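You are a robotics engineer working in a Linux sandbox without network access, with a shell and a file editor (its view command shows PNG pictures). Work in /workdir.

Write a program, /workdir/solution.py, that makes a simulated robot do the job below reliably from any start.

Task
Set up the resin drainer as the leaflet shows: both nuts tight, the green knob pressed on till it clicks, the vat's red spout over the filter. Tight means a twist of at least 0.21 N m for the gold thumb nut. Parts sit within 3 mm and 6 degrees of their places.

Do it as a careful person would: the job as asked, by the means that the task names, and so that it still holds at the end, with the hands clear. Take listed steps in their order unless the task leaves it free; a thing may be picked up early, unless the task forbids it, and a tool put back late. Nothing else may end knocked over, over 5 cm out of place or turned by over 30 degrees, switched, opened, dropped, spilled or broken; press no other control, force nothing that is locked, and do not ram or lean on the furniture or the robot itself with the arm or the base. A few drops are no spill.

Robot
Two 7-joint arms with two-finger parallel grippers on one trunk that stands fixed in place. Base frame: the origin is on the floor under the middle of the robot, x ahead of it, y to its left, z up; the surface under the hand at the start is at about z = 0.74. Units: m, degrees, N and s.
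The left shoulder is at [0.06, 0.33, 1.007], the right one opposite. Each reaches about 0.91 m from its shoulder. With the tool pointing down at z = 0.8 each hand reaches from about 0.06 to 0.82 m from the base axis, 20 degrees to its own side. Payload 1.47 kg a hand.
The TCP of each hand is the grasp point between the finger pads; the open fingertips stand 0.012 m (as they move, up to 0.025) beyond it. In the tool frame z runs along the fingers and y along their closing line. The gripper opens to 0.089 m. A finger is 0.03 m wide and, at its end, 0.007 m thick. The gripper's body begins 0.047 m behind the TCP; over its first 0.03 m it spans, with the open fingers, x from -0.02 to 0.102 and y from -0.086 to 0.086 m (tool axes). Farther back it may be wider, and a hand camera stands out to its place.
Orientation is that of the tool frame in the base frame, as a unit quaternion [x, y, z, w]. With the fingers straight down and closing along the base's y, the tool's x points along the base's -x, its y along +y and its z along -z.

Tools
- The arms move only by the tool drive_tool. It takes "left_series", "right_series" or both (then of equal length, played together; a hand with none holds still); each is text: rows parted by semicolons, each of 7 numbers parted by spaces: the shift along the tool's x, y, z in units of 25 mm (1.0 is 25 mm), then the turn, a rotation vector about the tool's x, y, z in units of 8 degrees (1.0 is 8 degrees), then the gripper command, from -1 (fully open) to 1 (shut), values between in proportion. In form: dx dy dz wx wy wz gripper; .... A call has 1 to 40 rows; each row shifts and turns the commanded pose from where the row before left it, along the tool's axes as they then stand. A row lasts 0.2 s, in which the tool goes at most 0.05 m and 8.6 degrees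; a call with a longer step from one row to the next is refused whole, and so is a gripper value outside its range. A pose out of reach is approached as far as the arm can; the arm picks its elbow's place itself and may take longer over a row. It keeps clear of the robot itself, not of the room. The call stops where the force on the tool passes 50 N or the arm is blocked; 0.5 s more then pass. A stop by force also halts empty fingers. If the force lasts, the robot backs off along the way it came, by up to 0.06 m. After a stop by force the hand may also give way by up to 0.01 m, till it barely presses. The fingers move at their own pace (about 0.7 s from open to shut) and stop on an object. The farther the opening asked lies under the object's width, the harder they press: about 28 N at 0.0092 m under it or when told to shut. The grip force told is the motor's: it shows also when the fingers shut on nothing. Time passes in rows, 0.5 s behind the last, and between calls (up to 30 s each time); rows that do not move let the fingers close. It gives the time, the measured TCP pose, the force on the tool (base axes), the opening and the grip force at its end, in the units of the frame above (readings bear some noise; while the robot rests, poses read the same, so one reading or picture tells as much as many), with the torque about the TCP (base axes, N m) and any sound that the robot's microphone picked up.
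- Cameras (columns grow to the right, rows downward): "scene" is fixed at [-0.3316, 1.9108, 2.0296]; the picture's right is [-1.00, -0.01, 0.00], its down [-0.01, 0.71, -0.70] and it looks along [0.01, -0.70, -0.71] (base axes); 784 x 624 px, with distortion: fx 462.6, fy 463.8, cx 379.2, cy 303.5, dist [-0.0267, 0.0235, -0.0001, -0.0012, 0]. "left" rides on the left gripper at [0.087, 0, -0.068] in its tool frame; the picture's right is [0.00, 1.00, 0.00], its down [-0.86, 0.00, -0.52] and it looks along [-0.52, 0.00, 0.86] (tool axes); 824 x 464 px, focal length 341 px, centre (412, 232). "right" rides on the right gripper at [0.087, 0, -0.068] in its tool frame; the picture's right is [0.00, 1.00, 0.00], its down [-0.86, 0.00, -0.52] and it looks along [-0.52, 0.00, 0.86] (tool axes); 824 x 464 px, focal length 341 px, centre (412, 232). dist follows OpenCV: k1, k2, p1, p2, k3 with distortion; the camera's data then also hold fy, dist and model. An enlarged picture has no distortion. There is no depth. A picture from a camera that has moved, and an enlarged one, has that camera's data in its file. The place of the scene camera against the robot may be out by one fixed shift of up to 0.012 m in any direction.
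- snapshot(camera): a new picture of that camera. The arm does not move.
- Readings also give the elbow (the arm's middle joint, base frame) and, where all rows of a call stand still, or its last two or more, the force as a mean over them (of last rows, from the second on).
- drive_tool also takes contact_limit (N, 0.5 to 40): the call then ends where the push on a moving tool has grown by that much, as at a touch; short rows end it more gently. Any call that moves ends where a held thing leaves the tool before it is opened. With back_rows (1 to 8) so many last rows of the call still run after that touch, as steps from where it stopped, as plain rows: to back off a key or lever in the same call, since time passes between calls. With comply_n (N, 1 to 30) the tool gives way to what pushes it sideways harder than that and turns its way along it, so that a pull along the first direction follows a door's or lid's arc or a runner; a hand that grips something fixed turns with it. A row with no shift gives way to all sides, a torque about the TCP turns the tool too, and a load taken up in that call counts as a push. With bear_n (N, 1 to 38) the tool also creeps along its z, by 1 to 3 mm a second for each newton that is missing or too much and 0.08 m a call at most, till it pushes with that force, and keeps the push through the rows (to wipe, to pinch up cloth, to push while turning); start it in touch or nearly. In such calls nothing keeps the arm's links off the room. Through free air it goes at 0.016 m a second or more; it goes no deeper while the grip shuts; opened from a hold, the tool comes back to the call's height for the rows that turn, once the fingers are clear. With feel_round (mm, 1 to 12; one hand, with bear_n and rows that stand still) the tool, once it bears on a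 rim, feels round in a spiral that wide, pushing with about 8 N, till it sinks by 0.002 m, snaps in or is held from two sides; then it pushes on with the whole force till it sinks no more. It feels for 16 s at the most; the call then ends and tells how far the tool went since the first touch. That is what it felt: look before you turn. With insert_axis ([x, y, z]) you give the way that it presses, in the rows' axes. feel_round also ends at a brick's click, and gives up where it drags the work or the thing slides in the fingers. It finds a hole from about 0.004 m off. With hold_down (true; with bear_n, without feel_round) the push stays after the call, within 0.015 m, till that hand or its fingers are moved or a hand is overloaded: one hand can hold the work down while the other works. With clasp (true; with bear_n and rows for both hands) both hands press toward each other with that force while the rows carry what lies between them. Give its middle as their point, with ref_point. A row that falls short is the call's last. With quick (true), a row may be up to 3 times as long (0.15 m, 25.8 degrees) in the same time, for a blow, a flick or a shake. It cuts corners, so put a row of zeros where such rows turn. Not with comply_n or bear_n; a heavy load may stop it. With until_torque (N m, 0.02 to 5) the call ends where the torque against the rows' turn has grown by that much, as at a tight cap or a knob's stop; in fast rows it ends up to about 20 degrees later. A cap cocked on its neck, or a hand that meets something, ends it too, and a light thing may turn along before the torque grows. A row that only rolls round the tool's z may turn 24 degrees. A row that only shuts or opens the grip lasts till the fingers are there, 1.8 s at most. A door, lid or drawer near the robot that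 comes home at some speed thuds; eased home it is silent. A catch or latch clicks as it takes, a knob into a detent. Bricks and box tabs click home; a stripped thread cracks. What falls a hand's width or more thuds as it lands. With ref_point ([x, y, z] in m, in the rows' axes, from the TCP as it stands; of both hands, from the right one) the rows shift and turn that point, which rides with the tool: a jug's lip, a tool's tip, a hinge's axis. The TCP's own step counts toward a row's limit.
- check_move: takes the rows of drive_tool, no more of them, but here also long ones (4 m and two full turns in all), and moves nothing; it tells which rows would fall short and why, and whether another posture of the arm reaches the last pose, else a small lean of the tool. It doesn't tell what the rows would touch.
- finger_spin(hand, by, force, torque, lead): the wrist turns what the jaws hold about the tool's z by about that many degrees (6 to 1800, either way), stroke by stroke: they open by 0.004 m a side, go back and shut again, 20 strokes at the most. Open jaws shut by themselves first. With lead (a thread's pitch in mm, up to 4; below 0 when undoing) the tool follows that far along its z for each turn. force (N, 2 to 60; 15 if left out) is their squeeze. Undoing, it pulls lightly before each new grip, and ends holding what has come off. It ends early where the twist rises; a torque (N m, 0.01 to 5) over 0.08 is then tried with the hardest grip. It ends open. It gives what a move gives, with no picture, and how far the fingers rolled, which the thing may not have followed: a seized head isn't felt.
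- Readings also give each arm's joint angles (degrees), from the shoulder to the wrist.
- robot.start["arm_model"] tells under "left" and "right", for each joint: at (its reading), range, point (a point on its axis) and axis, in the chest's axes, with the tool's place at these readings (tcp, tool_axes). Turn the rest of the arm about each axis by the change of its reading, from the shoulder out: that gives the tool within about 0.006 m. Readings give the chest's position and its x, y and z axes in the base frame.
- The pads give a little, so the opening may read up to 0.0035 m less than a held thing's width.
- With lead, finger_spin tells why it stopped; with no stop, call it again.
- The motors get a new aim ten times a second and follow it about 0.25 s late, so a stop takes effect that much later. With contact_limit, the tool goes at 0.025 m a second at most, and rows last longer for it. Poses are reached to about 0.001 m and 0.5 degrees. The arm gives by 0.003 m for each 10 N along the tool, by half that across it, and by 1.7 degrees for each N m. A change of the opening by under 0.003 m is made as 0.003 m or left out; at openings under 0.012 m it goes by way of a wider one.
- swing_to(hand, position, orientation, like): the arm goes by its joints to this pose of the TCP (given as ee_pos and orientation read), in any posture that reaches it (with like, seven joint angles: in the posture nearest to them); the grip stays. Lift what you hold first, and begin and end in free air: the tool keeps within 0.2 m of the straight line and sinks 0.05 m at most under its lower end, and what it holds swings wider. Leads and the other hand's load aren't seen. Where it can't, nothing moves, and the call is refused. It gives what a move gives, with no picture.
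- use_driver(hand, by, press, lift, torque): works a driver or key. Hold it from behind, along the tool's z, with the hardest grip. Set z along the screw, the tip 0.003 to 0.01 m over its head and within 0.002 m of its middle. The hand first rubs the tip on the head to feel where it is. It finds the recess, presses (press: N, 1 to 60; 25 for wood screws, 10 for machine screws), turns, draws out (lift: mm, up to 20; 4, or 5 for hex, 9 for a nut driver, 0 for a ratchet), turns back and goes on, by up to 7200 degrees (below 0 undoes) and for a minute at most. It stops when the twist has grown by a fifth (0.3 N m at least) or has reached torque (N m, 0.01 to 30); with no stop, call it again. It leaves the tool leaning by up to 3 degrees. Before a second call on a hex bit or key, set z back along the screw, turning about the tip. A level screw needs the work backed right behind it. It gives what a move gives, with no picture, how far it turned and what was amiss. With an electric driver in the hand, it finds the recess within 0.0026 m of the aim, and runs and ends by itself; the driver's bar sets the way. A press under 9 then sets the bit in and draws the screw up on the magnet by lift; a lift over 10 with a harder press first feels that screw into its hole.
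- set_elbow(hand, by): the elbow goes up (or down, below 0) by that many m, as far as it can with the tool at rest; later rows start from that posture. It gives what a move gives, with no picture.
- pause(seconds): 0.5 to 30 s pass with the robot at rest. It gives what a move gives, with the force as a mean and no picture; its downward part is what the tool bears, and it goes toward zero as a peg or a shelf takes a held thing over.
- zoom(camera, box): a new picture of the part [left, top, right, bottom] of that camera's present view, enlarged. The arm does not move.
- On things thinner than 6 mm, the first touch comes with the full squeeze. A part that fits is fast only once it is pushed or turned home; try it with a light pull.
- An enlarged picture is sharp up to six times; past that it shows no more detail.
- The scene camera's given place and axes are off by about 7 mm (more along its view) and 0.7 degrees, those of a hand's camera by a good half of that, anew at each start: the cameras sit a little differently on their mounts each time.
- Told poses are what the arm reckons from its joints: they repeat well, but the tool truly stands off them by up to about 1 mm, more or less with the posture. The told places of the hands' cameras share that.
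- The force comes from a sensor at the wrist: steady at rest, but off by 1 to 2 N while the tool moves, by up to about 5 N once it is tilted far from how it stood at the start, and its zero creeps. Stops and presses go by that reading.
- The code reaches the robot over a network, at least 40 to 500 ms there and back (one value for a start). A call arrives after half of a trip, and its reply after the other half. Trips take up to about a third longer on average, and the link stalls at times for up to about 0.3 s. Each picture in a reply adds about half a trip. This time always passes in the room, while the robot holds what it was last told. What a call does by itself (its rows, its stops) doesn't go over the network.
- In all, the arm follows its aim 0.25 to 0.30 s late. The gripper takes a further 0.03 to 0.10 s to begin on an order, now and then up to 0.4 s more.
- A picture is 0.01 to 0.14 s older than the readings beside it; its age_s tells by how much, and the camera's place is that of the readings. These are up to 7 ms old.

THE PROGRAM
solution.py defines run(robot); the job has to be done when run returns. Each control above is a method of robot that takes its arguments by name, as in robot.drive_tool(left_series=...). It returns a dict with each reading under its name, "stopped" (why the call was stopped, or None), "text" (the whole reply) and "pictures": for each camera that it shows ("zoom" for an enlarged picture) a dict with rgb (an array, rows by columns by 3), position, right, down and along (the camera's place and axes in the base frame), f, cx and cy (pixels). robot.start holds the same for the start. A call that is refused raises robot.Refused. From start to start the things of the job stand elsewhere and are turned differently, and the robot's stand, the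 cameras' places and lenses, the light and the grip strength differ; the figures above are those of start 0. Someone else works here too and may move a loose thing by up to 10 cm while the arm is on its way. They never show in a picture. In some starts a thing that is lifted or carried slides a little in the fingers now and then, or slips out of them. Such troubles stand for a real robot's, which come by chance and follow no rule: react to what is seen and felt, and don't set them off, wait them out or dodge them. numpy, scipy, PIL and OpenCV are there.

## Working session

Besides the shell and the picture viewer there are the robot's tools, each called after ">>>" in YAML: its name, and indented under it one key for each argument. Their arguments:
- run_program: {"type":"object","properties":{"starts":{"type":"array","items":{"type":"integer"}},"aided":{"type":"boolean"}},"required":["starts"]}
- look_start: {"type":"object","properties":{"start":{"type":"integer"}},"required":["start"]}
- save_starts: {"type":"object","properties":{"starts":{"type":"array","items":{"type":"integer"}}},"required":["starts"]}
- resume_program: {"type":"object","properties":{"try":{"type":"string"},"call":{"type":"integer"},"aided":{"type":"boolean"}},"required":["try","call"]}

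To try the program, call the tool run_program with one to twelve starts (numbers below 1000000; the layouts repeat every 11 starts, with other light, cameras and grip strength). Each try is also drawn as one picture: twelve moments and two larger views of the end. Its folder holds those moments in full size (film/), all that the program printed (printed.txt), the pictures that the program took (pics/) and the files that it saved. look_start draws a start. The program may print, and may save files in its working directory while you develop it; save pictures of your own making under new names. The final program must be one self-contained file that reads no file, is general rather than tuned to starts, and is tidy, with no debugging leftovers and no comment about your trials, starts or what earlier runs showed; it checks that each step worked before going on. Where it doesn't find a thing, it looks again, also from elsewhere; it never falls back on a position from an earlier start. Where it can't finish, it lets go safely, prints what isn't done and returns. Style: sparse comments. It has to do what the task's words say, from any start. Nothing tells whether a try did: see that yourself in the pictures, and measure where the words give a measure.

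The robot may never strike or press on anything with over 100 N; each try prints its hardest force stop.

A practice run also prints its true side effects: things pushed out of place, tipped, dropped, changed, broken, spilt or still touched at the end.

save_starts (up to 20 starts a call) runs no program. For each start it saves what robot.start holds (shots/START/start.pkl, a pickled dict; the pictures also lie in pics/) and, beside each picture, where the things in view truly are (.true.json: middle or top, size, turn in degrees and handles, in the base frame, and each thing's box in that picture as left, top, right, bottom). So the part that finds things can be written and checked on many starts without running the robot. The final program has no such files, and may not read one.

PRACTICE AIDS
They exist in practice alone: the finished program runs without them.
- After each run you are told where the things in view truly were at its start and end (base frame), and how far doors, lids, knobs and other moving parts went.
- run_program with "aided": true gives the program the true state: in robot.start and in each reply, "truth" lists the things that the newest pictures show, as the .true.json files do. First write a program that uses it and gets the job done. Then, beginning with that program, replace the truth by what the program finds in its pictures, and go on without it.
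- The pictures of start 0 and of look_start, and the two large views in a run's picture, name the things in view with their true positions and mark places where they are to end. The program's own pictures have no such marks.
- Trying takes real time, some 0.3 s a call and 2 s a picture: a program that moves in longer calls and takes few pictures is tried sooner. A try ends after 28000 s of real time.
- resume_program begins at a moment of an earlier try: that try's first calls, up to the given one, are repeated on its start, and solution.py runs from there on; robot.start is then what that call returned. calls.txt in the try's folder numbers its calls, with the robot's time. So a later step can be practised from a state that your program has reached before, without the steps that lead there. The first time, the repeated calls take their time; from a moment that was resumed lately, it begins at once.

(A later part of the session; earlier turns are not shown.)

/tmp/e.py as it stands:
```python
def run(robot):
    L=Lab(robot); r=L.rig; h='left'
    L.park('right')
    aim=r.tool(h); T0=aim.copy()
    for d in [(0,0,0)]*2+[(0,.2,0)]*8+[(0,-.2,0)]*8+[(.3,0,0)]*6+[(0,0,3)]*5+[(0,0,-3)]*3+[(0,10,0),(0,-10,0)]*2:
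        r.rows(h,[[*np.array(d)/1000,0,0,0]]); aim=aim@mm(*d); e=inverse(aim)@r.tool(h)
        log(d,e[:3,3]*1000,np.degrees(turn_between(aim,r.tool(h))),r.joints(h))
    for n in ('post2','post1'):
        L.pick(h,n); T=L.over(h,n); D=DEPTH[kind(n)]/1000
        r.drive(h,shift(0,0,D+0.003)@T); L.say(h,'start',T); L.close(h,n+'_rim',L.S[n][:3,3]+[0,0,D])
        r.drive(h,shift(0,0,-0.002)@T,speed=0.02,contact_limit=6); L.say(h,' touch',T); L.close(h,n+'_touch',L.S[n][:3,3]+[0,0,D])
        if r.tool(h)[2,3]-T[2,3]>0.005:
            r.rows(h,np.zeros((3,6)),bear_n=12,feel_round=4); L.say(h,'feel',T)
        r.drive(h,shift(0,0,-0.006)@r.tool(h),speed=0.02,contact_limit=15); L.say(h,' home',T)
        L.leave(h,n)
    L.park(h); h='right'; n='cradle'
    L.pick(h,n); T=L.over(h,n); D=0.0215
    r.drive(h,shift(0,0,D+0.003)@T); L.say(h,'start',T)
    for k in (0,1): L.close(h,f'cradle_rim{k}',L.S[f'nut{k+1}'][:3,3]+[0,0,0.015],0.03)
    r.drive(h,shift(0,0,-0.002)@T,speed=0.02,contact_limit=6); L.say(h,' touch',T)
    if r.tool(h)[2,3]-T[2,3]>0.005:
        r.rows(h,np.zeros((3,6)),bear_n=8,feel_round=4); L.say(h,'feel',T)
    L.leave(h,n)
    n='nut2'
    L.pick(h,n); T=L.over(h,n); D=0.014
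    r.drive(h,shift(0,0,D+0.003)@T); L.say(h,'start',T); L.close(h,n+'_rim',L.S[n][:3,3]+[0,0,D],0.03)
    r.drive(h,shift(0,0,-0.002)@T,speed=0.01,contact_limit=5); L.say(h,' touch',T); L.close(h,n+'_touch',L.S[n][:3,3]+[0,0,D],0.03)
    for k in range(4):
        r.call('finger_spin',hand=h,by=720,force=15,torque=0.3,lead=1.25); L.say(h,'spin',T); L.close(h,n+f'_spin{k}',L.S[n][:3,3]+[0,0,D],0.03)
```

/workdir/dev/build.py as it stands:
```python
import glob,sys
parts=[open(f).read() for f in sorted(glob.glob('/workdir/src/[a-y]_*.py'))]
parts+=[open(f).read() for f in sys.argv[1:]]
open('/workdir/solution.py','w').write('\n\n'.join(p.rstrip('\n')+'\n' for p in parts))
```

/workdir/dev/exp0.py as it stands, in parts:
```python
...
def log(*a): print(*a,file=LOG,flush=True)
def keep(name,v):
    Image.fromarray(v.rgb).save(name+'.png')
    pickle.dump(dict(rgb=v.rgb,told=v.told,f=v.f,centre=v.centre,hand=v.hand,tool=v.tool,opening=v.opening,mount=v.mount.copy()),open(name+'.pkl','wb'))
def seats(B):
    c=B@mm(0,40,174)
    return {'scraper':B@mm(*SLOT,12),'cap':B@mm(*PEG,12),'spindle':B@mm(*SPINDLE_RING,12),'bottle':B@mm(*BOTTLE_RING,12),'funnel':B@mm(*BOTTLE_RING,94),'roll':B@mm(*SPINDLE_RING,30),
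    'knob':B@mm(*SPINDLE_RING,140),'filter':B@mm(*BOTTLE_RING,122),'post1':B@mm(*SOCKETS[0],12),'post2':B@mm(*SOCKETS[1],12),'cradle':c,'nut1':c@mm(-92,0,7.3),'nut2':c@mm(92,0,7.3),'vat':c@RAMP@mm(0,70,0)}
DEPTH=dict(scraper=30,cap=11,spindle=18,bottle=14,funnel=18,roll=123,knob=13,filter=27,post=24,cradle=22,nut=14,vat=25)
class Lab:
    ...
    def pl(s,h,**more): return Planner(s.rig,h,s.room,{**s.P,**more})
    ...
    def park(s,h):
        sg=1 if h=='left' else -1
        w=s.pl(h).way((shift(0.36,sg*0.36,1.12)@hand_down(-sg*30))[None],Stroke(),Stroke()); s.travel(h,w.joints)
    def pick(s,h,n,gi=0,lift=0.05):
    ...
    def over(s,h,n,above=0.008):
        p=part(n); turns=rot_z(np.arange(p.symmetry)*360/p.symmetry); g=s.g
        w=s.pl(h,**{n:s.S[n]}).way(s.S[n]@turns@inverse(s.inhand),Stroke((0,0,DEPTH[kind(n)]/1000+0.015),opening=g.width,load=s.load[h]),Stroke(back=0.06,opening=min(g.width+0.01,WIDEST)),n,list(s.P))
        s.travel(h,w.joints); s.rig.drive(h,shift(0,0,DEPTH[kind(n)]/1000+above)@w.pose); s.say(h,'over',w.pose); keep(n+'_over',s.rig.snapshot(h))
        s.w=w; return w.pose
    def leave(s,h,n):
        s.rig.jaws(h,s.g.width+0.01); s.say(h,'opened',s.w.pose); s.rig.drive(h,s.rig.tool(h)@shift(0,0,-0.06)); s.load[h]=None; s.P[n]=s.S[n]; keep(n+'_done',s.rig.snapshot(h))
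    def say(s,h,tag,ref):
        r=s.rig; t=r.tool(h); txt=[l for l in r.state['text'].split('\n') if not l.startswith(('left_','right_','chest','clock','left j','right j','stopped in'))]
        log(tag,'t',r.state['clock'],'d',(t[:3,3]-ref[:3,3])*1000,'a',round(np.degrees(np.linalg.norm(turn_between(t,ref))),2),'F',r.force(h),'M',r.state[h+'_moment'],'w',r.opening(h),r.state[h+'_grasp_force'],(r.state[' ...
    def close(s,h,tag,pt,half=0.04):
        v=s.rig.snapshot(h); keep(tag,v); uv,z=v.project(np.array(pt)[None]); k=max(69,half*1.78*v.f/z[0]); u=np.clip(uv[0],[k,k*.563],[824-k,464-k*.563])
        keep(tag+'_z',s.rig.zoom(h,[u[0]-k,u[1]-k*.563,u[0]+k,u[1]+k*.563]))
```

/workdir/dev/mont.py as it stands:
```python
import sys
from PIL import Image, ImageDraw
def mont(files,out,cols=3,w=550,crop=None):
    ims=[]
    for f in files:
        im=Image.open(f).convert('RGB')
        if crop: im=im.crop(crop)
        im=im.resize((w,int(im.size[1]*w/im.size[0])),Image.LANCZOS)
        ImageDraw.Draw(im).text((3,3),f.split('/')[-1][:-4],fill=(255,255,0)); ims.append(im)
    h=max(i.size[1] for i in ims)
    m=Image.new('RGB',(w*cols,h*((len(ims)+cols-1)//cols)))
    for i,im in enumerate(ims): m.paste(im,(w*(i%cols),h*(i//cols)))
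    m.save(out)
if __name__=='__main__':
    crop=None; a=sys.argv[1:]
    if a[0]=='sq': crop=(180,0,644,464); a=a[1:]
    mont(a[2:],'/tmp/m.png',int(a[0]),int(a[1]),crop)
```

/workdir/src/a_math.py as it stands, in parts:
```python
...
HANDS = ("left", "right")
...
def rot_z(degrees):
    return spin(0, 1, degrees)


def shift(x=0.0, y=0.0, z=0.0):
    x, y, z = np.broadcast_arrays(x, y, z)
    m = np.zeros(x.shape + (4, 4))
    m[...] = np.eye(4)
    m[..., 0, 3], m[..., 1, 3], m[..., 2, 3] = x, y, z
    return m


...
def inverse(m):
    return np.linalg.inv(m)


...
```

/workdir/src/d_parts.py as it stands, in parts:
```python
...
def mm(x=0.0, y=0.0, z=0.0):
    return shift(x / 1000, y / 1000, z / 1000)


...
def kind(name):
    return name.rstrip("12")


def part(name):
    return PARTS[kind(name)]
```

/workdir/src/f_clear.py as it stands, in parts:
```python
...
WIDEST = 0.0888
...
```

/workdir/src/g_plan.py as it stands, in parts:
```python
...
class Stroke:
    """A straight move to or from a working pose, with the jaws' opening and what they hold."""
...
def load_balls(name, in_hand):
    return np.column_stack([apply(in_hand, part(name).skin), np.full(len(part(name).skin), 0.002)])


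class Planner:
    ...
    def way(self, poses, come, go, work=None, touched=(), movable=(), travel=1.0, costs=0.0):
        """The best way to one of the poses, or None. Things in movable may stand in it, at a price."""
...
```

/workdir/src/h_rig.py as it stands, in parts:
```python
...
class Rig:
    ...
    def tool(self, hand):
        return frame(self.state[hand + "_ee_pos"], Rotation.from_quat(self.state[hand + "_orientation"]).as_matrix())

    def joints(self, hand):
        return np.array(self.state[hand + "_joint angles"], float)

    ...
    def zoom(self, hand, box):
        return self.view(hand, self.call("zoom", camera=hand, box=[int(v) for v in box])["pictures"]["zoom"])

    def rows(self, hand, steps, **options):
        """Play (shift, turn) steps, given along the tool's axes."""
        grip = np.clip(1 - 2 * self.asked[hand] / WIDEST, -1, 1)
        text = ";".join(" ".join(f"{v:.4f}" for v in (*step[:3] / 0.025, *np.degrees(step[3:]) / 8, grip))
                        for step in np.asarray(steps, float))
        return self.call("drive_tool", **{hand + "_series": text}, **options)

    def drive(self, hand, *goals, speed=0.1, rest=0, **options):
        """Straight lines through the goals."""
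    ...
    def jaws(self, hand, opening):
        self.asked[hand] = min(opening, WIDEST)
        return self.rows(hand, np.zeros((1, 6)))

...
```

>>> run_program:
  starts: [0]
  aided: true

```text
start 0: the program crashed; ended at 97 s after 69 calls; force stops 0; side effects: ds post0 is still touched; picture: runs/007_start0/film.png
truly, at the start (base frame, m): drainer base middle [0.581, -0.031, 0.761], turned -170.0 degrees; square post middle [0.686, 0.344, 0.837], turned -85.0 degrees; square post middle [0.692, 0.279, 0.837], turned -85.0 degrees; small brown bottle middle [0.667, 0.438, 0.79], turned 94.0 degrees; blue funnel middle [0.833, 0.351, 0.767], turned -92.0 degrees; pink filter middle [0.45, 0.399, 0.759], turned -104.0 degrees; yellow cradle middle [0.48, -0.299, 0.769], turned 39.0 degrees; small black vat middle [0.694, -0.259, 0.754], turned 3.0 degrees; orange scraper middle [0.628, 0.15, 0.808], turned -85.0 degrees; red bottle top middle [0.914, 0.29, 0.749], turned 10.0 degrees; wooden spindle middle [0.493, 0.109, 0.812], turned 172.0 degrees; short paper roll middle [0.468, 0.274, 0.795], turned -84.0 degrees; gold thumb nut middle [0.704, -0.437, 0.747], turned 164.0 degrees; gold thumb nut middle [0.614, -0.451, 0.747], turned -177.0 degrees; green knob middle [0.803, -0.052, 0.749], turned 52.0 degrees; wooden parts block middle [0.649, 0.25, 0.757], turned -85.0 degrees
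truly, at the end (base frame, m): drainer base middle [0.581, -0.031, 0.761], turned -170.0 degrees; square post middle [0.686, 0.344, 0.888], turned -84.0 degrees; square post middle [0.498, -0.087, 0.845], turned -170.0 degrees; small brown bottle middle [0.667, 0.438, 0.79], turned 94.0 degrees; blue funnel middle [0.833, 0.351, 0.767], turned -92.0 degrees; pink filter middle [0.45, 0.399, 0.759], turned -104.0 degrees; yellow cradle middle [0.48, -0.299, 0.769], turned 39.0 degrees; small black vat middle [0.694, -0.259, 0.754], turned 3.0 degrees; orange scraper middle [0.628, 0.15, 0.808], turned -85.0 degrees; red bottle top middle [0.914, 0.29, 0.749], turned 10.0 degrees; wooden spindle middle [0.493, 0.109, 0.812], turned 172.0 degrees; short paper roll middle [0.468, 0.274, 0.795], turned -84.0 degrees; gold thumb nut middle [0.704, -0.437, 0.747], turned 164.0 degrees; gold thumb nut middle [0.614, -0.451, 0.747], turned -177.0 degrees; green knob middle [0.803, -0.052, 0.749], turned 52.0 degrees; wooden parts block middle [0.649, 0.25, 0.757], turned -85.0 degrees
Traceback (most recent call last):
  File "solution.py", line 934, in run
    L.pick(h,n); T=L.over(h,n); D=DEPTH[kind(n)]/1000
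                   ~~~~~~^^^^^
  File "solution.py", line 914, in over
    s.travel(h,w.joints); s.rig.drive(h,shift(0,0,DEPTH[kind(n)]/1000+above)@w.pose); s.say(h,'over',w.pose); keep(n+'_over',s.rig.snapshot(h))
               ^^^^^^^^
AttributeError: 'NoneType' object has no attribute 'joints'
```

```bash
cd /workdir; cut -c1-380 runs/007_start0/log.txt
```

```text
  swing right 283.0 6.5 2.4
(0, 0, 0) [ 0. -0.  0.] [0. 0. 0.] [  38.2  -19.4  -15.7  126.9   -5.5   71.9 -154.9]
(0, 0, 0) [ 0. -0.  0.] [0. 0. 0.] [  38.2  -19.4  -15.7  126.9   -5.5   71.9 -154.9]
(0, 0.2, 0) [ 0.  -0.2  0. ] [0. 0. 0.] [  38.2  -19.4  -15.7  126.9   -5.5   71.9 -154.9]
(0, 0.2, 0) [ 0.  -0.4  0. ] [0. 0. 0.] [  38.2  -19.4  -15.7  126.9   -5.5   71.9 -154.9]
(0, 0.2, 0) [ 0.  -0.6  0. ] [0. 0. 0.] [  38.2  -19.4  -15.7  126.9   -5.5   71.9 -154.9]
(0, 0.2, 0) [-0.   0.3  0.1] [0. 0. 0.] [  38.2  -19.5  -15.8  127.    -5.5   71.9 -155. ]
(0, 0.2, 0) [-0. -0.  0.] [0. 0. 0.] [  38.2  -19.5  -15.8  127.    -5.5   71.9 -155. ]
(0, 0.2, 0) [-0.  -0.2  0.1] [0. 0. 0.] [  38.2  -19.5  -15.8  127.    -5.5   71.9 -155. ]
(0, 0.2, 0) [-0.  -0.4  0. ] [0. 0. 0.] [  38.2  -19.5  -15.8  127.    -5.5   71.9 -155. ]
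(0, 0.2, 0) [-0.  -0.6  0. ] [0. 0. 0.] [  38.2  -19.5  -15.8  127.    -5.5   71.9 -155. ]
(0, -0.2, 0) [-0.  -0.4  0.1] [0. 0. 0.] [  38.2  -19.5  -15.8  127.    -5.5   71.9 -155. ]
(0, -0.2, 0) [-0.  -0.2  0.1] [0. 0. 0.] [  38.2  -19.5  -15.8  127.    -5.5   71.9 -155. ]
(0, -0.2, 0) [-0.  -0.   0.1] [0. 0. 0.] [  38.2  -19.5  -15.8  127.    -5.5   71.9 -155. ]
(0, -0.2, 0) [-0.   0.2  0. ] [0. 0. 0.] [  38.2  -19.5  -15.8  127.    -5.5   71.9 -155. ]
(0, -0.2, 0) [-0.   0.4  0.1] [0. 0. 0.] [  38.2  -19.5  -15.8  127.    -5.5   71.9 -155. ]
(0, -0.2, 0) [ 0.1 -0.6  0.2] [0. 0. 0.] [  38.2  -19.4  -15.7  126.9   -5.5   71.9 -154.9]
(0, -0.2, 0) [ 0.1 -0.3  0.3] [0. 0. 0.] [  38.2  -19.4  -15.7  126.9   -5.5   71.9 -154.9]
(0, -0.2, 0) [ 0.1 -0.1  0.3] [0. 0. 0.] [  38.2  -19.4  -15.7  126.9   -5.5   71.9 -154.9]
(0.3, 0, 0) [-0.2 -0.1  0.3] [0. 0. 0.] [  38.2  -19.4  -15.7  126.9   -5.5   71.9 -154.9]
(0.3, 0, 0) [-0.5 -0.1  0.3] [0. 0. 0.] [  38.2  -19.4  -15.7  126.9   -5.5   71.9 -154.9]
(0.3, 0, 0) [ 0.1 -0.3  0.1] [0. 0. 0.] [  38.2  -19.6  -15.7  127.1   -5.5   71.9 -154.8]
(0.3, 0, 0) [-0.3 -0.3  0.1] [0. 0. 0.] [  38.2  -19.6  -15.7  127.1   -5.5   71.9 -154.8]
(0.3, 0, 0) [-0.6 -0.3  0.1] [0. 0. 0.] [  38.2  -19.6  -15.7  127.1   -5.5   71.9 -154.8]
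(0.3, 0, 0) [ 0.  -0.2  0.3] [0. 0. 0.] [  38.2  -19.8  -15.6  127.3   -5.5   72.  -154.7]
(0, 0, 3) [ 0.2 -0.1  0.5] [-0.11 -0.   -0.  ] [  38.2  -19.7  -15.6  127.7   -5.5   71.5 -154.7]
(0, 0, 3) [0.1 0.1 0.3] [-0.11 -0.   -0.  ] [  38.2  -19.7  -15.7  128.1   -5.6   71.  -154.7]
(0, 0, 3) [ 0.2 -0.1  0.2] [0. 0. 0.] [  38.2  -19.6  -15.7  128.6   -5.6   70.4 -154.7]
(0, 0, 3) [-0.1  0.   0.5] [-0.11 -0.   -0.  ] [  38.2  -19.5  -15.7  129.    -5.6   69.9 -154.7]
(0, 0, 3) [0.2 0.  0.4] [-0.11 -0.   -0.  ] [  38.2  -19.4  -15.8  129.4   -5.6   69.4 -154.7]
(0, 0, -3) [-0.1 -0.2  0.1] [0. 0. 0.] [  38.2  -19.5  -15.7  129.    -5.6   69.9 -154.7]
(0, 0, -3) [ 0.2  0.1 -0.1] [0. 0. 0.] [  38.2  -19.6  -15.7  128.5   -5.6   70.5 -154.7]
(0, 0, -3) [ 0.2 -0.1  0.3] [0. 0. 0.] [  38.2  -19.7  -15.6  128.1   -5.5   71.  -154.7]
(0, 10, 0) [ 0.38 -0.5   0.3 ] [0. 0. 0.] [  37.6  -20.5  -16.3  128.7   -5.9   71.1 -155.7]
(0, -10, 0) [ 0.  -0.6  0.1] [-0.11 -0.   -0.  ] [  38.2  -19.6  -15.6  128.1   -5.5   71.  -154.7]
(0, 10, 0) [ 0.58 -0.2   0.2 ] [0. 0. 0.] [  37.6  -20.5  -16.3  128.7   -5.9   71.1 -155.7]
(0, -10, 0) [ 0.1 -0.7  0. ] [-0.11 -0.   -0.  ] [  38.1  -19.6  -15.5  128.    -5.5   71.  -154.7]
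  swing left 75.0 2.7 0.7
near t 53.8 d [-0.16 -0.42  1.61] a 0.17 F [-0.1  0.4  0. ] M [-0.06, -0.01, 0.01] w 0.036 0.0  | 
at t 54.9 d [-0.26 -0.22  1.01] a 0.17 F [-0.2  0.2 -0.1] M [-0.03, -0.02, 0.01] w 0.036 0.1  | 
shut t 56.4 d [-0.26 -0.32  1.41] a 0.55 F [0.1 0.4 1. ] M [-0.07, -0.01, 0.01] w 0.02 28.3  | 
lifted t 58.2 d [ 0.24 -0.02 50.61] a 0.55 F [ 0.   0.1 -1.8] M [-0.02, -0.01, -0.01] w 0.02 27.8  | 
  swing left 9.0 3.0 0.2
  swing left 22.0 2.3 0.6
  swing left 23.0 2.3 0.4
over t 67.6 d [ 0.08 -1.12 32.5 ] a 0.4 F [-0.1  0.3 -1.7] M [-0.05, -0.01, 0.01] w 0.02 28.2  | 
start t 69.5 d [ 0.18 -0.12 26.  ] a 0.26 F [-0.3  0.5 -1.6] M [-0.08, -0.05, 0.01] w 0.02 27.7  | 
 touch t 73.7 d [-0.12  0.18  1.9 ] a 0.33 F [-0.5  0.7  0.6] M [0.06, -0.01, 0.02] w 0.02 28.0 stopped in row 7 (left hand): the force on the tool changed by as much as was asked; the c | 
 home t 76.5 d [-0.22 -0.42  2.  ] a 0.3 F [-1.4  1.5  7.3] M [0.27, 0.14, 0.03] w 0.02 28.4  | 
opened t 78.8 d [-0.22 -0.42  1.9 ] a 0.3 F [-0.1  0.2  0.2] M [-0.03, -0.01, 0.0] w 0.0304 0.1  | 
  swing left 9.0 2.1 0.4
  swing left 39.0 2.5 1.4
near t 91.4 d [ 0.15 -0.47  1.71] a 0.2 F [-0.2  0.   0. ] M [-0.01, -0.03, 0.0] w 0.0364 0.1  | 
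at t 92.5 d [-0.05  0.53 -0.09] a 0.52 F [-0.2  0.1  0.2] M [-0.01, -0.02, 0.01] w 0.0364 0.1  | 
shut t 94.0 d [ 0.05  0.53 -0.19] a 0.52 F [-0.2  0.1 -0.2] M [-0.02, -0.04, 0.01] w 0.02 28.0  | 
lifted t 95.9 d [ 0.05  0.33 50.31] a 0.52 F [-0.2  0.2 -1.6] M [-0.04, -0.03, 0.01] w 0.02 27.8  | 
```

```bash
cd /workdir && python3 - <<'E'
s=open('/workdir/dev/exp0.py').read()
s=s.replace(",12)",",14)").replace("mm(0,40,174)","mm(0,40,176)").replace("RING,94)","RING,96)").replace("RING,140)","RING,142)").replace("RING,122)","RING,124)")
s=s.replace("DEPTH=dict(scraper=30,cap=11,spindle=18,bottle=14,funnel=18,roll=123,knob=13,filter=27,post=24","DEPTH=dict(scraper=28,cap=10,spindle=16,bottle=12,funnel=18,roll=127,knob=13,filter=27,post=22")
open('/workdir/dev/exp0.py','w').write(s)
s=open('/tmp/e.py').read()
a=s.index("    aim=r.tool(h)"); b=s.index("    for n in ('post2'")
s=s[:a]+s[b:]
s=s.replace("        L.pick(h,n); T=L.over(h,n); D=DEPTH","        L.pick(h,n,0 if n=='post2' else 4); T=L.over(h,n); D=DEPTH")
open('/tmp/e.py','w').write(s)
E
python3 dev/build.py dev/s0.py dev/exp0.py /tmp/e.py && python3 -c "import solution"; rm -f log.txt
```

```text
(no output)
```

>>> run_program:
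  starts: [0]
  aided: true

```text
start 0: the program ran to its end; ended at 300 s after 100 calls; force stops 0; side effects: none; picture: runs/008_start0/film.png
truly, at the start (base frame, m): drainer base middle [0.581, -0.031, 0.761], turned -170.0 degrees; square post middle [0.686, 0.344, 0.837], turned -85.0 degrees; square post middle [0.692, 0.279, 0.837], turned -85.0 degrees; small brown bottle middle [0.667, 0.438, 0.79], turned 94.0 degrees; blue funnel middle [0.833, 0.351, 0.767], turned -92.0 degrees; pink filter middle [0.45, 0.399, 0.759], turned -104.0 degrees; yellow cradle middle [0.48, -0.299, 0.769], turned 39.0 degrees; small black vat middle [0.694, -0.259, 0.754], turned 3.0 degrees; orange scraper middle [0.628, 0.15, 0.808], turned -85.0 degrees; red bottle top middle [0.914, 0.29, 0.749], turned 10.0 degrees; wooden spindle middle [0.493, 0.109, 0.812], turned 172.0 degrees; short paper roll middle [0.468, 0.274, 0.795], turned -84.0 degrees; gold thumb nut middle [0.704, -0.437, 0.747], turned 164.0 degrees; gold thumb nut middle [0.614, -0.451, 0.747], turned -177.0 degrees; green knob middle [0.803, -0.052, 0.749], turned 52.0 degrees; wooden parts block middle [0.649, 0.25, 0.757], turned -85.0 degrees
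truly, at the end (base frame, m): drainer base middle [0.581, -0.031, 0.761], turned -170.0 degrees; square post middle [0.678, -0.051, 0.846], turned -80.0 degrees; square post middle [0.498, -0.087, 0.846], turned -170.0 degrees; small brown bottle middle [0.667, 0.438, 0.79], turned 94.0 degrees; blue funnel middle [0.833, 0.351, 0.767], turned -92.0 degrees; pink filter middle [0.45, 0.399, 0.759], turned -104.0 degrees; yellow cradle middle [0.583, -0.053, 0.946], turned -168.0 degrees; small black vat middle [0.694, -0.259, 0.754], turned 3.0 degrees; orange scraper middle [0.628, 0.15, 0.808], turned -85.0 degrees; red bottle top middle [0.914, 0.29, 0.749], turned 10.0 degrees; wooden spindle middle [0.493, 0.109, 0.812], turned 172.0 degrees; short paper roll middle [0.468, 0.274, 0.795], turned -84.0 degrees; gold thumb nut middle [0.497, -0.087, 0.931], turned -117.0 degrees; green knob middle [0.803, -0.052, 0.749], turned 52.0 degrees; wooden parts block middle [0.649, 0.25, 0.757], turned -85.0 degrees
```

```bash
cd /workdir; grep -v "swing\|^near\|^at \|^lifted\|^opened" runs/008_start0/log.txt | cut -c1-480
```

```text
shut t 17.4 d [-0.06  0.28 -0.39] a 0.59 F [-0.3  0.1 -0.2] M [0.0, -0.06, 0.0] w 0.02 27.6  | 
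over t 27.3 d [-0.03 -0.17 30.2 ] a 0.17 F [-0.1  0.1 -1.7] M [-0.02, -0.01, 0.01] w 0.02 28.0  | 
start t 29.1 d [-0.73 -0.37 25.1 ] a 0.17 F [ 0.1  0.2 -1.3] M [-0.03, 0.01, 0.01] w 0.02 27.9  | 
 touch t 33.0 d [ 0.27 -1.07  0.5 ] a 0.35 F [-0.8  1.2  3.5] M [0.09, 0.05, 0.01] w 0.02 27.9  | 
 home t 35.8 d [ 0.37 -1.67  0.1 ] a 0.25 F [-1.5  2.2 11.3] M [0.3, 0.11, 0.01] w 0.02 27.5  | 
shut t 55.1 d [0.35 0.09 0.55] a 0.32 F [-0.3  0.1 -0.1] M [-0.03, 0.01, 0.02] w 0.02 28.3  | 
over t 64.2 d [-0.65 -0.93 29.21] a 0.11 F [-0.5  0.3 -1.8] M [-0.03, -0.03, 0.03] w 0.02 28.2  | 
start t 66.0 d [-0.75  0.07 25.21] a 0.12 F [-0.4  0.3 -1.8] M [-0.04, -0.03, 0.03] w 0.02 27.9  | 
 touch t 69.9 d [ 0.35 -0.13  0.11] a 0.19 F [-0.7  0.5  2.4] M [0.0, -0.05, 0.04] w 0.02 27.8  | 
 home t 72.6 d [0.75 0.07 0.11] a 0.2 F [-2.4  0.8  9.6] M [0.1, 0.21, 0.04] w 0.02 28.2  | 
shut t 92.6 d [0.15 0.   0.03] a 0.38 F [-0.4 -0.3  1.8] M [-0.07, 0.16, 0.01] w 0.07 27.7  | 
over t 101.1 d [ 0.05  0.74 30.2 ] a 0.24 F [ 0.  -0.2 -0.9] M [-0.01, 0.0, 0.0] w 0.07 27.9  | 
start t 102.9 d [-0.25 -0.56 24.  ] a 0.41 F [ 0.  -0.2 -1. ] M [0.0, 0.0, 0.0] w 0.07 28.3  | 
 touch t 108.3 d [0.65 0.04 0.2 ] a 0.24 F [-0.3 -0.3  0.7] M [0.05, -0.17, 0.01] w 0.07 28.1  | 
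shut t 122.9 d [-0.16  0.11  1.2 ] a 0.37 F [-0.1  0.   0.6] M [0.02, 0.0, 0.0] w 0.0272 27.9  | 
over t 131.3 d [-0.4   0.72 22.  ] a 0.39 F [0. 0. 0.] M [0.0, 0.0, 0.0] w 0.0272 28.1  | 
start t 133.2 d [ 0.2  -0.48 17.7 ] a 0.24 F [-0.1  0.   0. ] M [0.01, 0.0, 0.0] w 0.0272 28.3  | 
 touch t 137.0 d [ 0.4  -0.08  8.  ] a 0.24 F [-0.5 -0.3  0.6] M [0.02, -0.03, 0.0] w 0.0272 27.9 stopped in row 7 (right hand): the force on the tool changed by as much as was asked; the  | 
spin t 180.9 d [-1.1  -0.48  6.  ] a 179.78 F [-0.2 -0.1  0.2] M [0.01, 0.0, 0.0] w 0.0412 0.2  | fingers rolled: 720.0 strokes: 5
spin t 233.7 d [-0.   -0.68  4.2 ] a 179.86 F [-0.3  0.   0.7] M [0.0, -0.01, 0.0] w 0.0412 0.0  | fingers rolled: 720.0 strokes: 6
spin t 285.4 d [-0.9  -1.08  2.5 ] a 179.85 F [-0.3 -0.3  0.6] M [0.05, -0.02, 0.0] w 0.0416 0.1  | fingers rolled: 720.0 strokes: 6
spin t 299.0 d [-0.8  -0.58  2.7 ] a 166.18 F [-0.3 -0.3  0.8] M [0.04, -0.02, -0.01] w 0.0416 0.0 the twist at the wrist rose to the torque asked for | fingers rolled: 10.0 strokes: 2 stopped: the twist at the wrist rose to the torque asked for
```

```bash
cd /workdir/runs/008_start0; python3 ../../dev/mont.py 3 550 post1_{held,rim_z,done}.png cradle_{held,rim0_z,rim1_z,done}.png nut2_{pre,held,rim_z,touch_z,spin0_z,spin1_z,spin2_z,spin3_z}.png; cat calls.txt | tail -14 | cut -c1-200
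```

```text
87 137.4 s snapshot
88 138.1 s zoom
89 180.9 s finger_spin
90 181.2 s snapshot
91 182.0 s zoom
92 233.7 s finger_spin
93 234.1 s snapshot
94 234.8 s zoom
95 285.4 s finger_spin
96 285.8 s snapshot
97 286.5 s zoom
98 299.0 s finger_spin
99 299.3 s snapshot
100 300.1 s zoom
```

View /tmp/m.png

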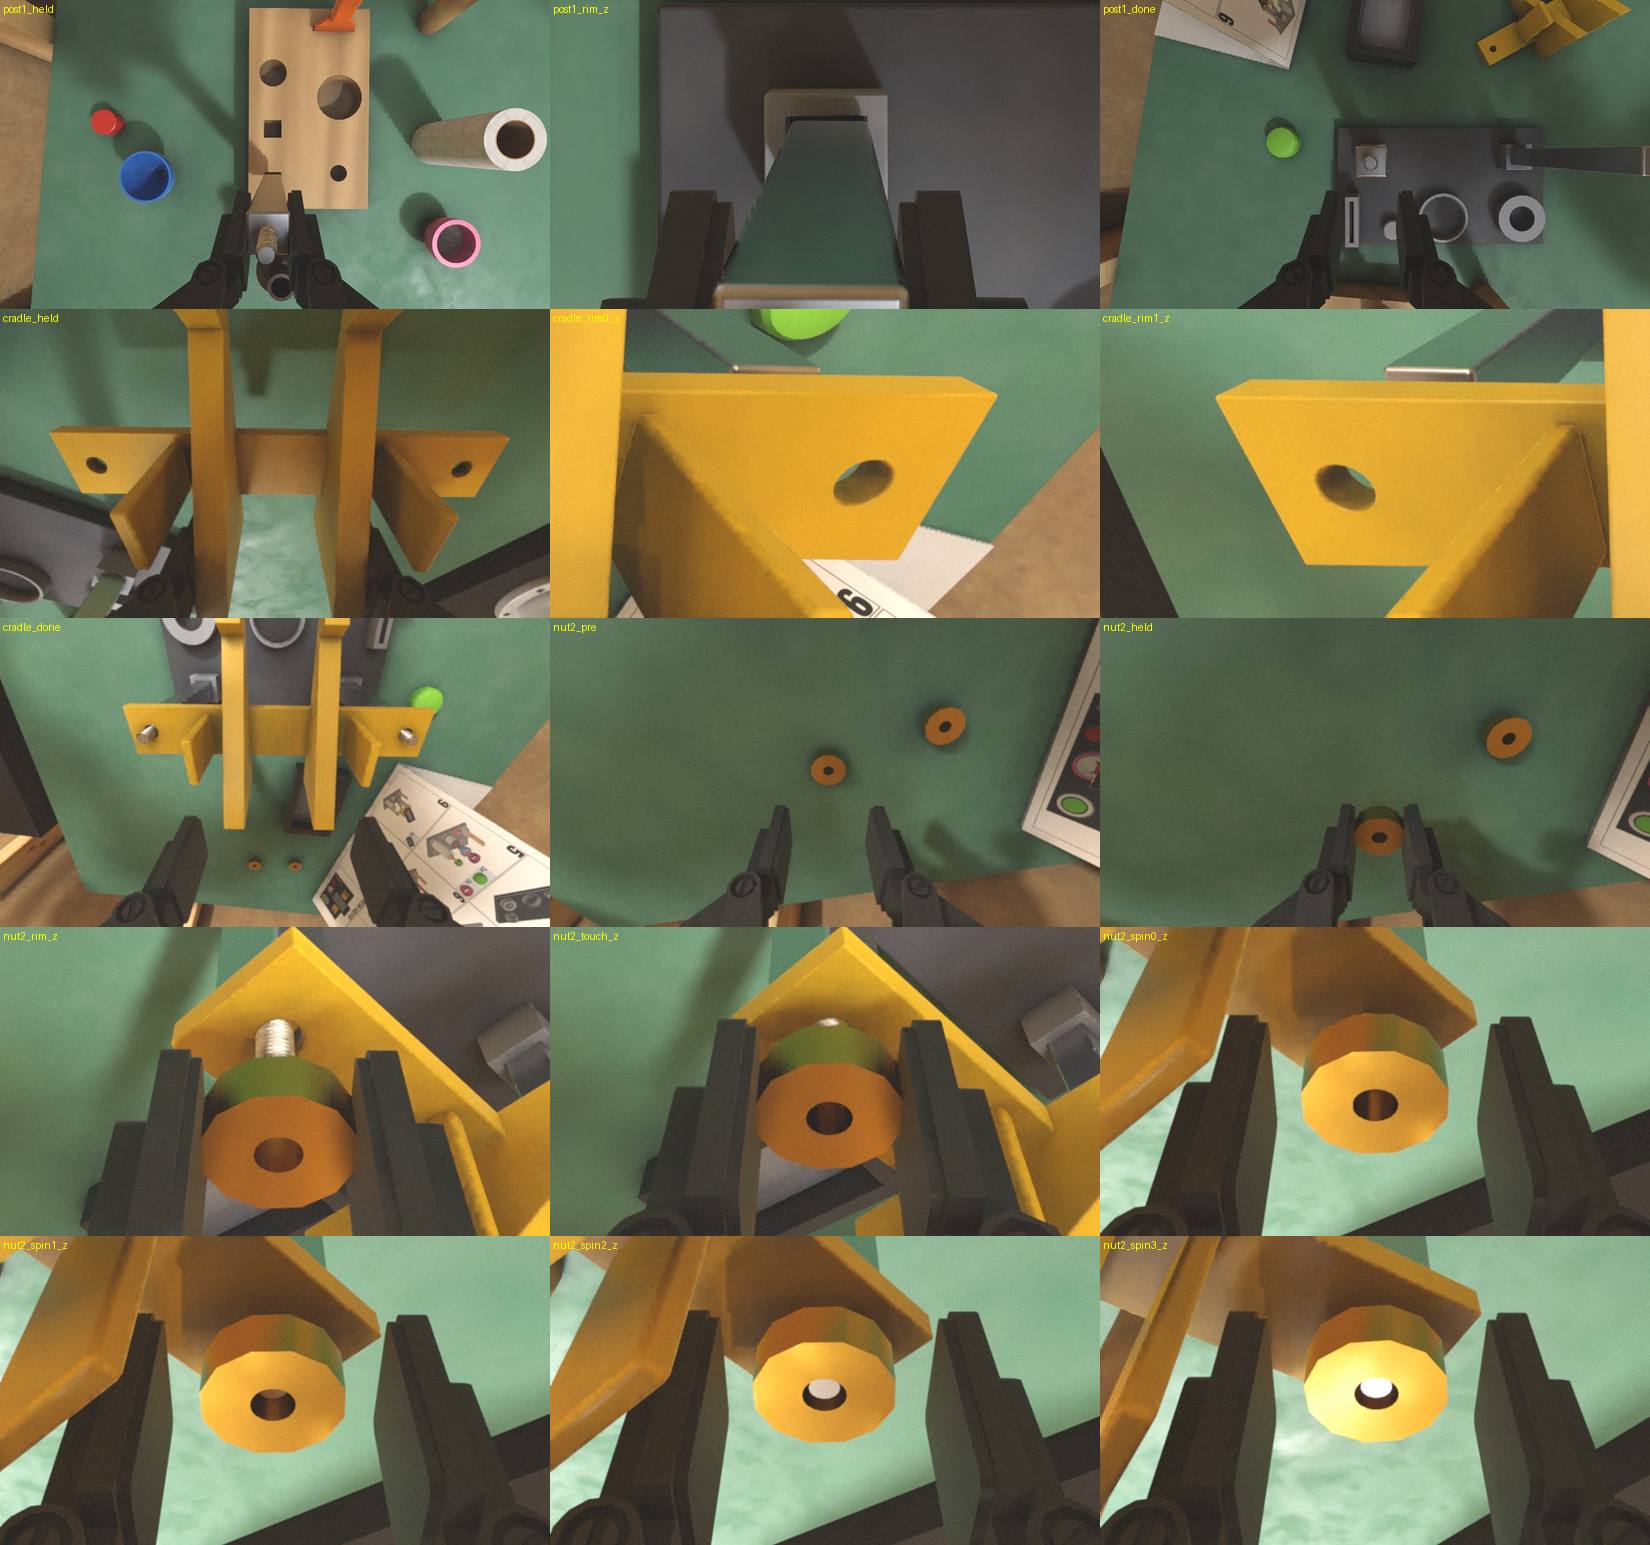

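```bash
cd /workdir && cat >> dev/exp0.py <<'E'
    def choose(s,n):
        p=part(n); turns=rot_z(np.arange(p.symmetry)*360/p.symmetry); best=(np.inf,)
        for h in HANDS:
            a=s.pl(h); b=s.pl(h,**{n:s.S[n]})
            for i,g in enumerate(p.grips):
                if g.cost>best[0]: continue
                ld=load_balls(n,inverse(g.pose))
                w=a.way(s.P[n]@turns@g.pose,Stroke(back=0.07,opening=min(g.width+0.016,WIDEST)),Stroke((0,0,0.05),opening=g.width,load=ld),n,['block'] if kind(n) in('post','scraper') else [],travel=0)
                v=w and b.way(s.S[n]@turns@g.pose,Stroke((0,0,DEPTH[kind(n)]/1000+0.015),opening=g.width,load=ld),Stroke(back=0.06,opening=min(g.width+0.01,WIDEST)),n,list(s.P),travel=0)
                if v and w.cost+v.cost+g.cost<best[0]: best=(w.cost+v.cost+g.cost,h,i)
        log('choose',n,best); return best[1:]
E
cat > /tmp/e.py <<'E'
def run(robot):
    L=Lab(robot); r=L.rig; L.P['scraper']=L.P['block']@mm(105,-27,6)
    L.park('right'); last='left'
    for n in 'scraper spindle bottle funnel roll knob filter post2 post1 cap cradle nut2 vat'.split():
      try:
        log('=====',n)
        if n in('knob','cradle'): L.park(last)
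        h,gi=L.choose(n)
        if h!=last and n not in('knob','cradle'): L.park(last)
        last=h
        L.pick(h,n,gi); keep(n+'_held_z',r.zoom(h,[162,130,662,412])); T=L.over(h,n); D=DEPTH[kind(n)]/1000
        r.drive(h,shift(0,0,D+0.003)@T); L.say(h,'start',T); L.close(h,n+'_rim',L.S[n][:3,3]+[0,0,D])
        r.drive(h,shift(0,0,-0.005)@T,speed=0.02,contact_limit=5); L.say(h,' touch',T); L.close(h,n+'_touch',L.S[n][:3,3]+[0,0,D])
        if n=='nut2':
            for k in range(12):
                j=r.joints(h)[6]; sg=r.chain[h].sign[6]; room=165-j*sg
                cnt=int(room/20)+1
                r.rows(h,[[0,0,room/cnt/360*0.001,0,0,np.radians(room/cnt)]]*cnt,until_torque=0.15); L.say(h,f' turn {room:.0f} j7 {r.joints(h)[6]}',T)
                if r.state['stopped']: break
                r.jaws(h,0.036); r.rows(h,[[0,0,0,0,0,-np.radians(22)]]*15); r.jaws(h,0.012); L.say(h,' back',T)
            for k in range(4):
                r.rows(h,[[0,0,0,0,0,np.radians(1)]]*8,until_torque=0.1); L.say(h,f' tight j7 {r.joints(h)[6]}',T)
                if abs(r.state[h+'_moment'][2])>0.3: break
        elif n!='vat':
            for f in (12,25):
                r.drive(h,shift(0,0,-0.012)@r.tool(h),speed=0.01,contact_limit=f); L.say(h,f' home {f}',T)
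                if n not in('knob','cap','spindle'): break
        L.leave(h,n); L.close(h,n+'_done',L.S[n][:3,3]+[0,0,D],0.06)
      except Exception as e:
        import traceback; log(traceback.format_exc()); break
E
python3 dev/build.py dev/s0.py dev/exp0.py /tmp/e.py && python3 -c "import solution"; rm -f log.txt
```

```text
(no output)
```

>>> run_program:
  starts: [0]
  aided: true

```text
start 0: the program ran to its end; ended at 575 s after 371 calls; force stops 0; side effects: none; picture: runs/009_start0/film.png
truly, at the start (base frame, m): drainer base middle [0.581, -0.031, 0.761], turned -170.0 degrees; square post middle [0.686, 0.344, 0.837], turned -85.0 degrees; square post middle [0.692, 0.279, 0.837], turned -85.0 degrees; small brown bottle middle [0.667, 0.438, 0.79], turned 94.0 degrees; blue funnel middle [0.833, 0.351, 0.767], turned -92.0 degrees; pink filter middle [0.45, 0.399, 0.759], turned -104.0 degrees; yellow cradle middle [0.48, -0.299, 0.769], turned 39.0 degrees; small black vat middle [0.694, -0.259, 0.754], turned 3.0 degrees; orange scraper middle [0.628, 0.15, 0.808], turned -85.0 degrees; red bottle top middle [0.914, 0.29, 0.749], turned 10.0 degrees; wooden spindle middle [0.493, 0.109, 0.812], turned 172.0 degrees; short paper roll middle [0.468, 0.274, 0.795], turned -84.0 degrees; gold thumb nut middle [0.704, -0.437, 0.747], turned 164.0 degrees; gold thumb nut middle [0.614, -0.451, 0.747], turned -177.0 degrees; green knob middle [0.803, -0.052, 0.749], turned 52.0 degrees; wooden parts block middle [0.649, 0.25, 0.757], turned -85.0 degrees
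truly, at the end (base frame, m): drainer base middle [0.581, -0.031, 0.761], turned -170.0 degrees; square post middle [0.679, -0.054, 0.845], turned -170.0 degrees; square post middle [0.498, -0.087, 0.845], turned -171.0 degrees; small brown bottle middle [0.575, 0.008, 0.804], turned 59.0 degrees; blue funnel middle [0.575, 0.008, 0.863], turned -140.0 degrees; pink filter middle [0.574, 0.009, 0.883], turned -139.0 degrees; yellow cradle middle [0.586, -0.056, 0.945], turned -170.0 degrees; small black vat middle [0.588, -0.062, 0.966], turned -170.0 degrees; orange scraper middle [0.761, 0.043, 0.752], turned -170.0 degrees; red bottle top middle [0.637, 0.036, 0.763], turned -70.0 degrees; short paper roll middle [0.476, -0.009, 0.825], turned -106.0 degrees; gold thumb nut middle [0.704, -0.437, 0.747], turned 164.0 degrees; gold thumb nut middle [0.498, -0.087, 0.931], turned -165.0 degrees; green knob middle [0.476, -0.009, 0.897], turned 32.0 degrees
```

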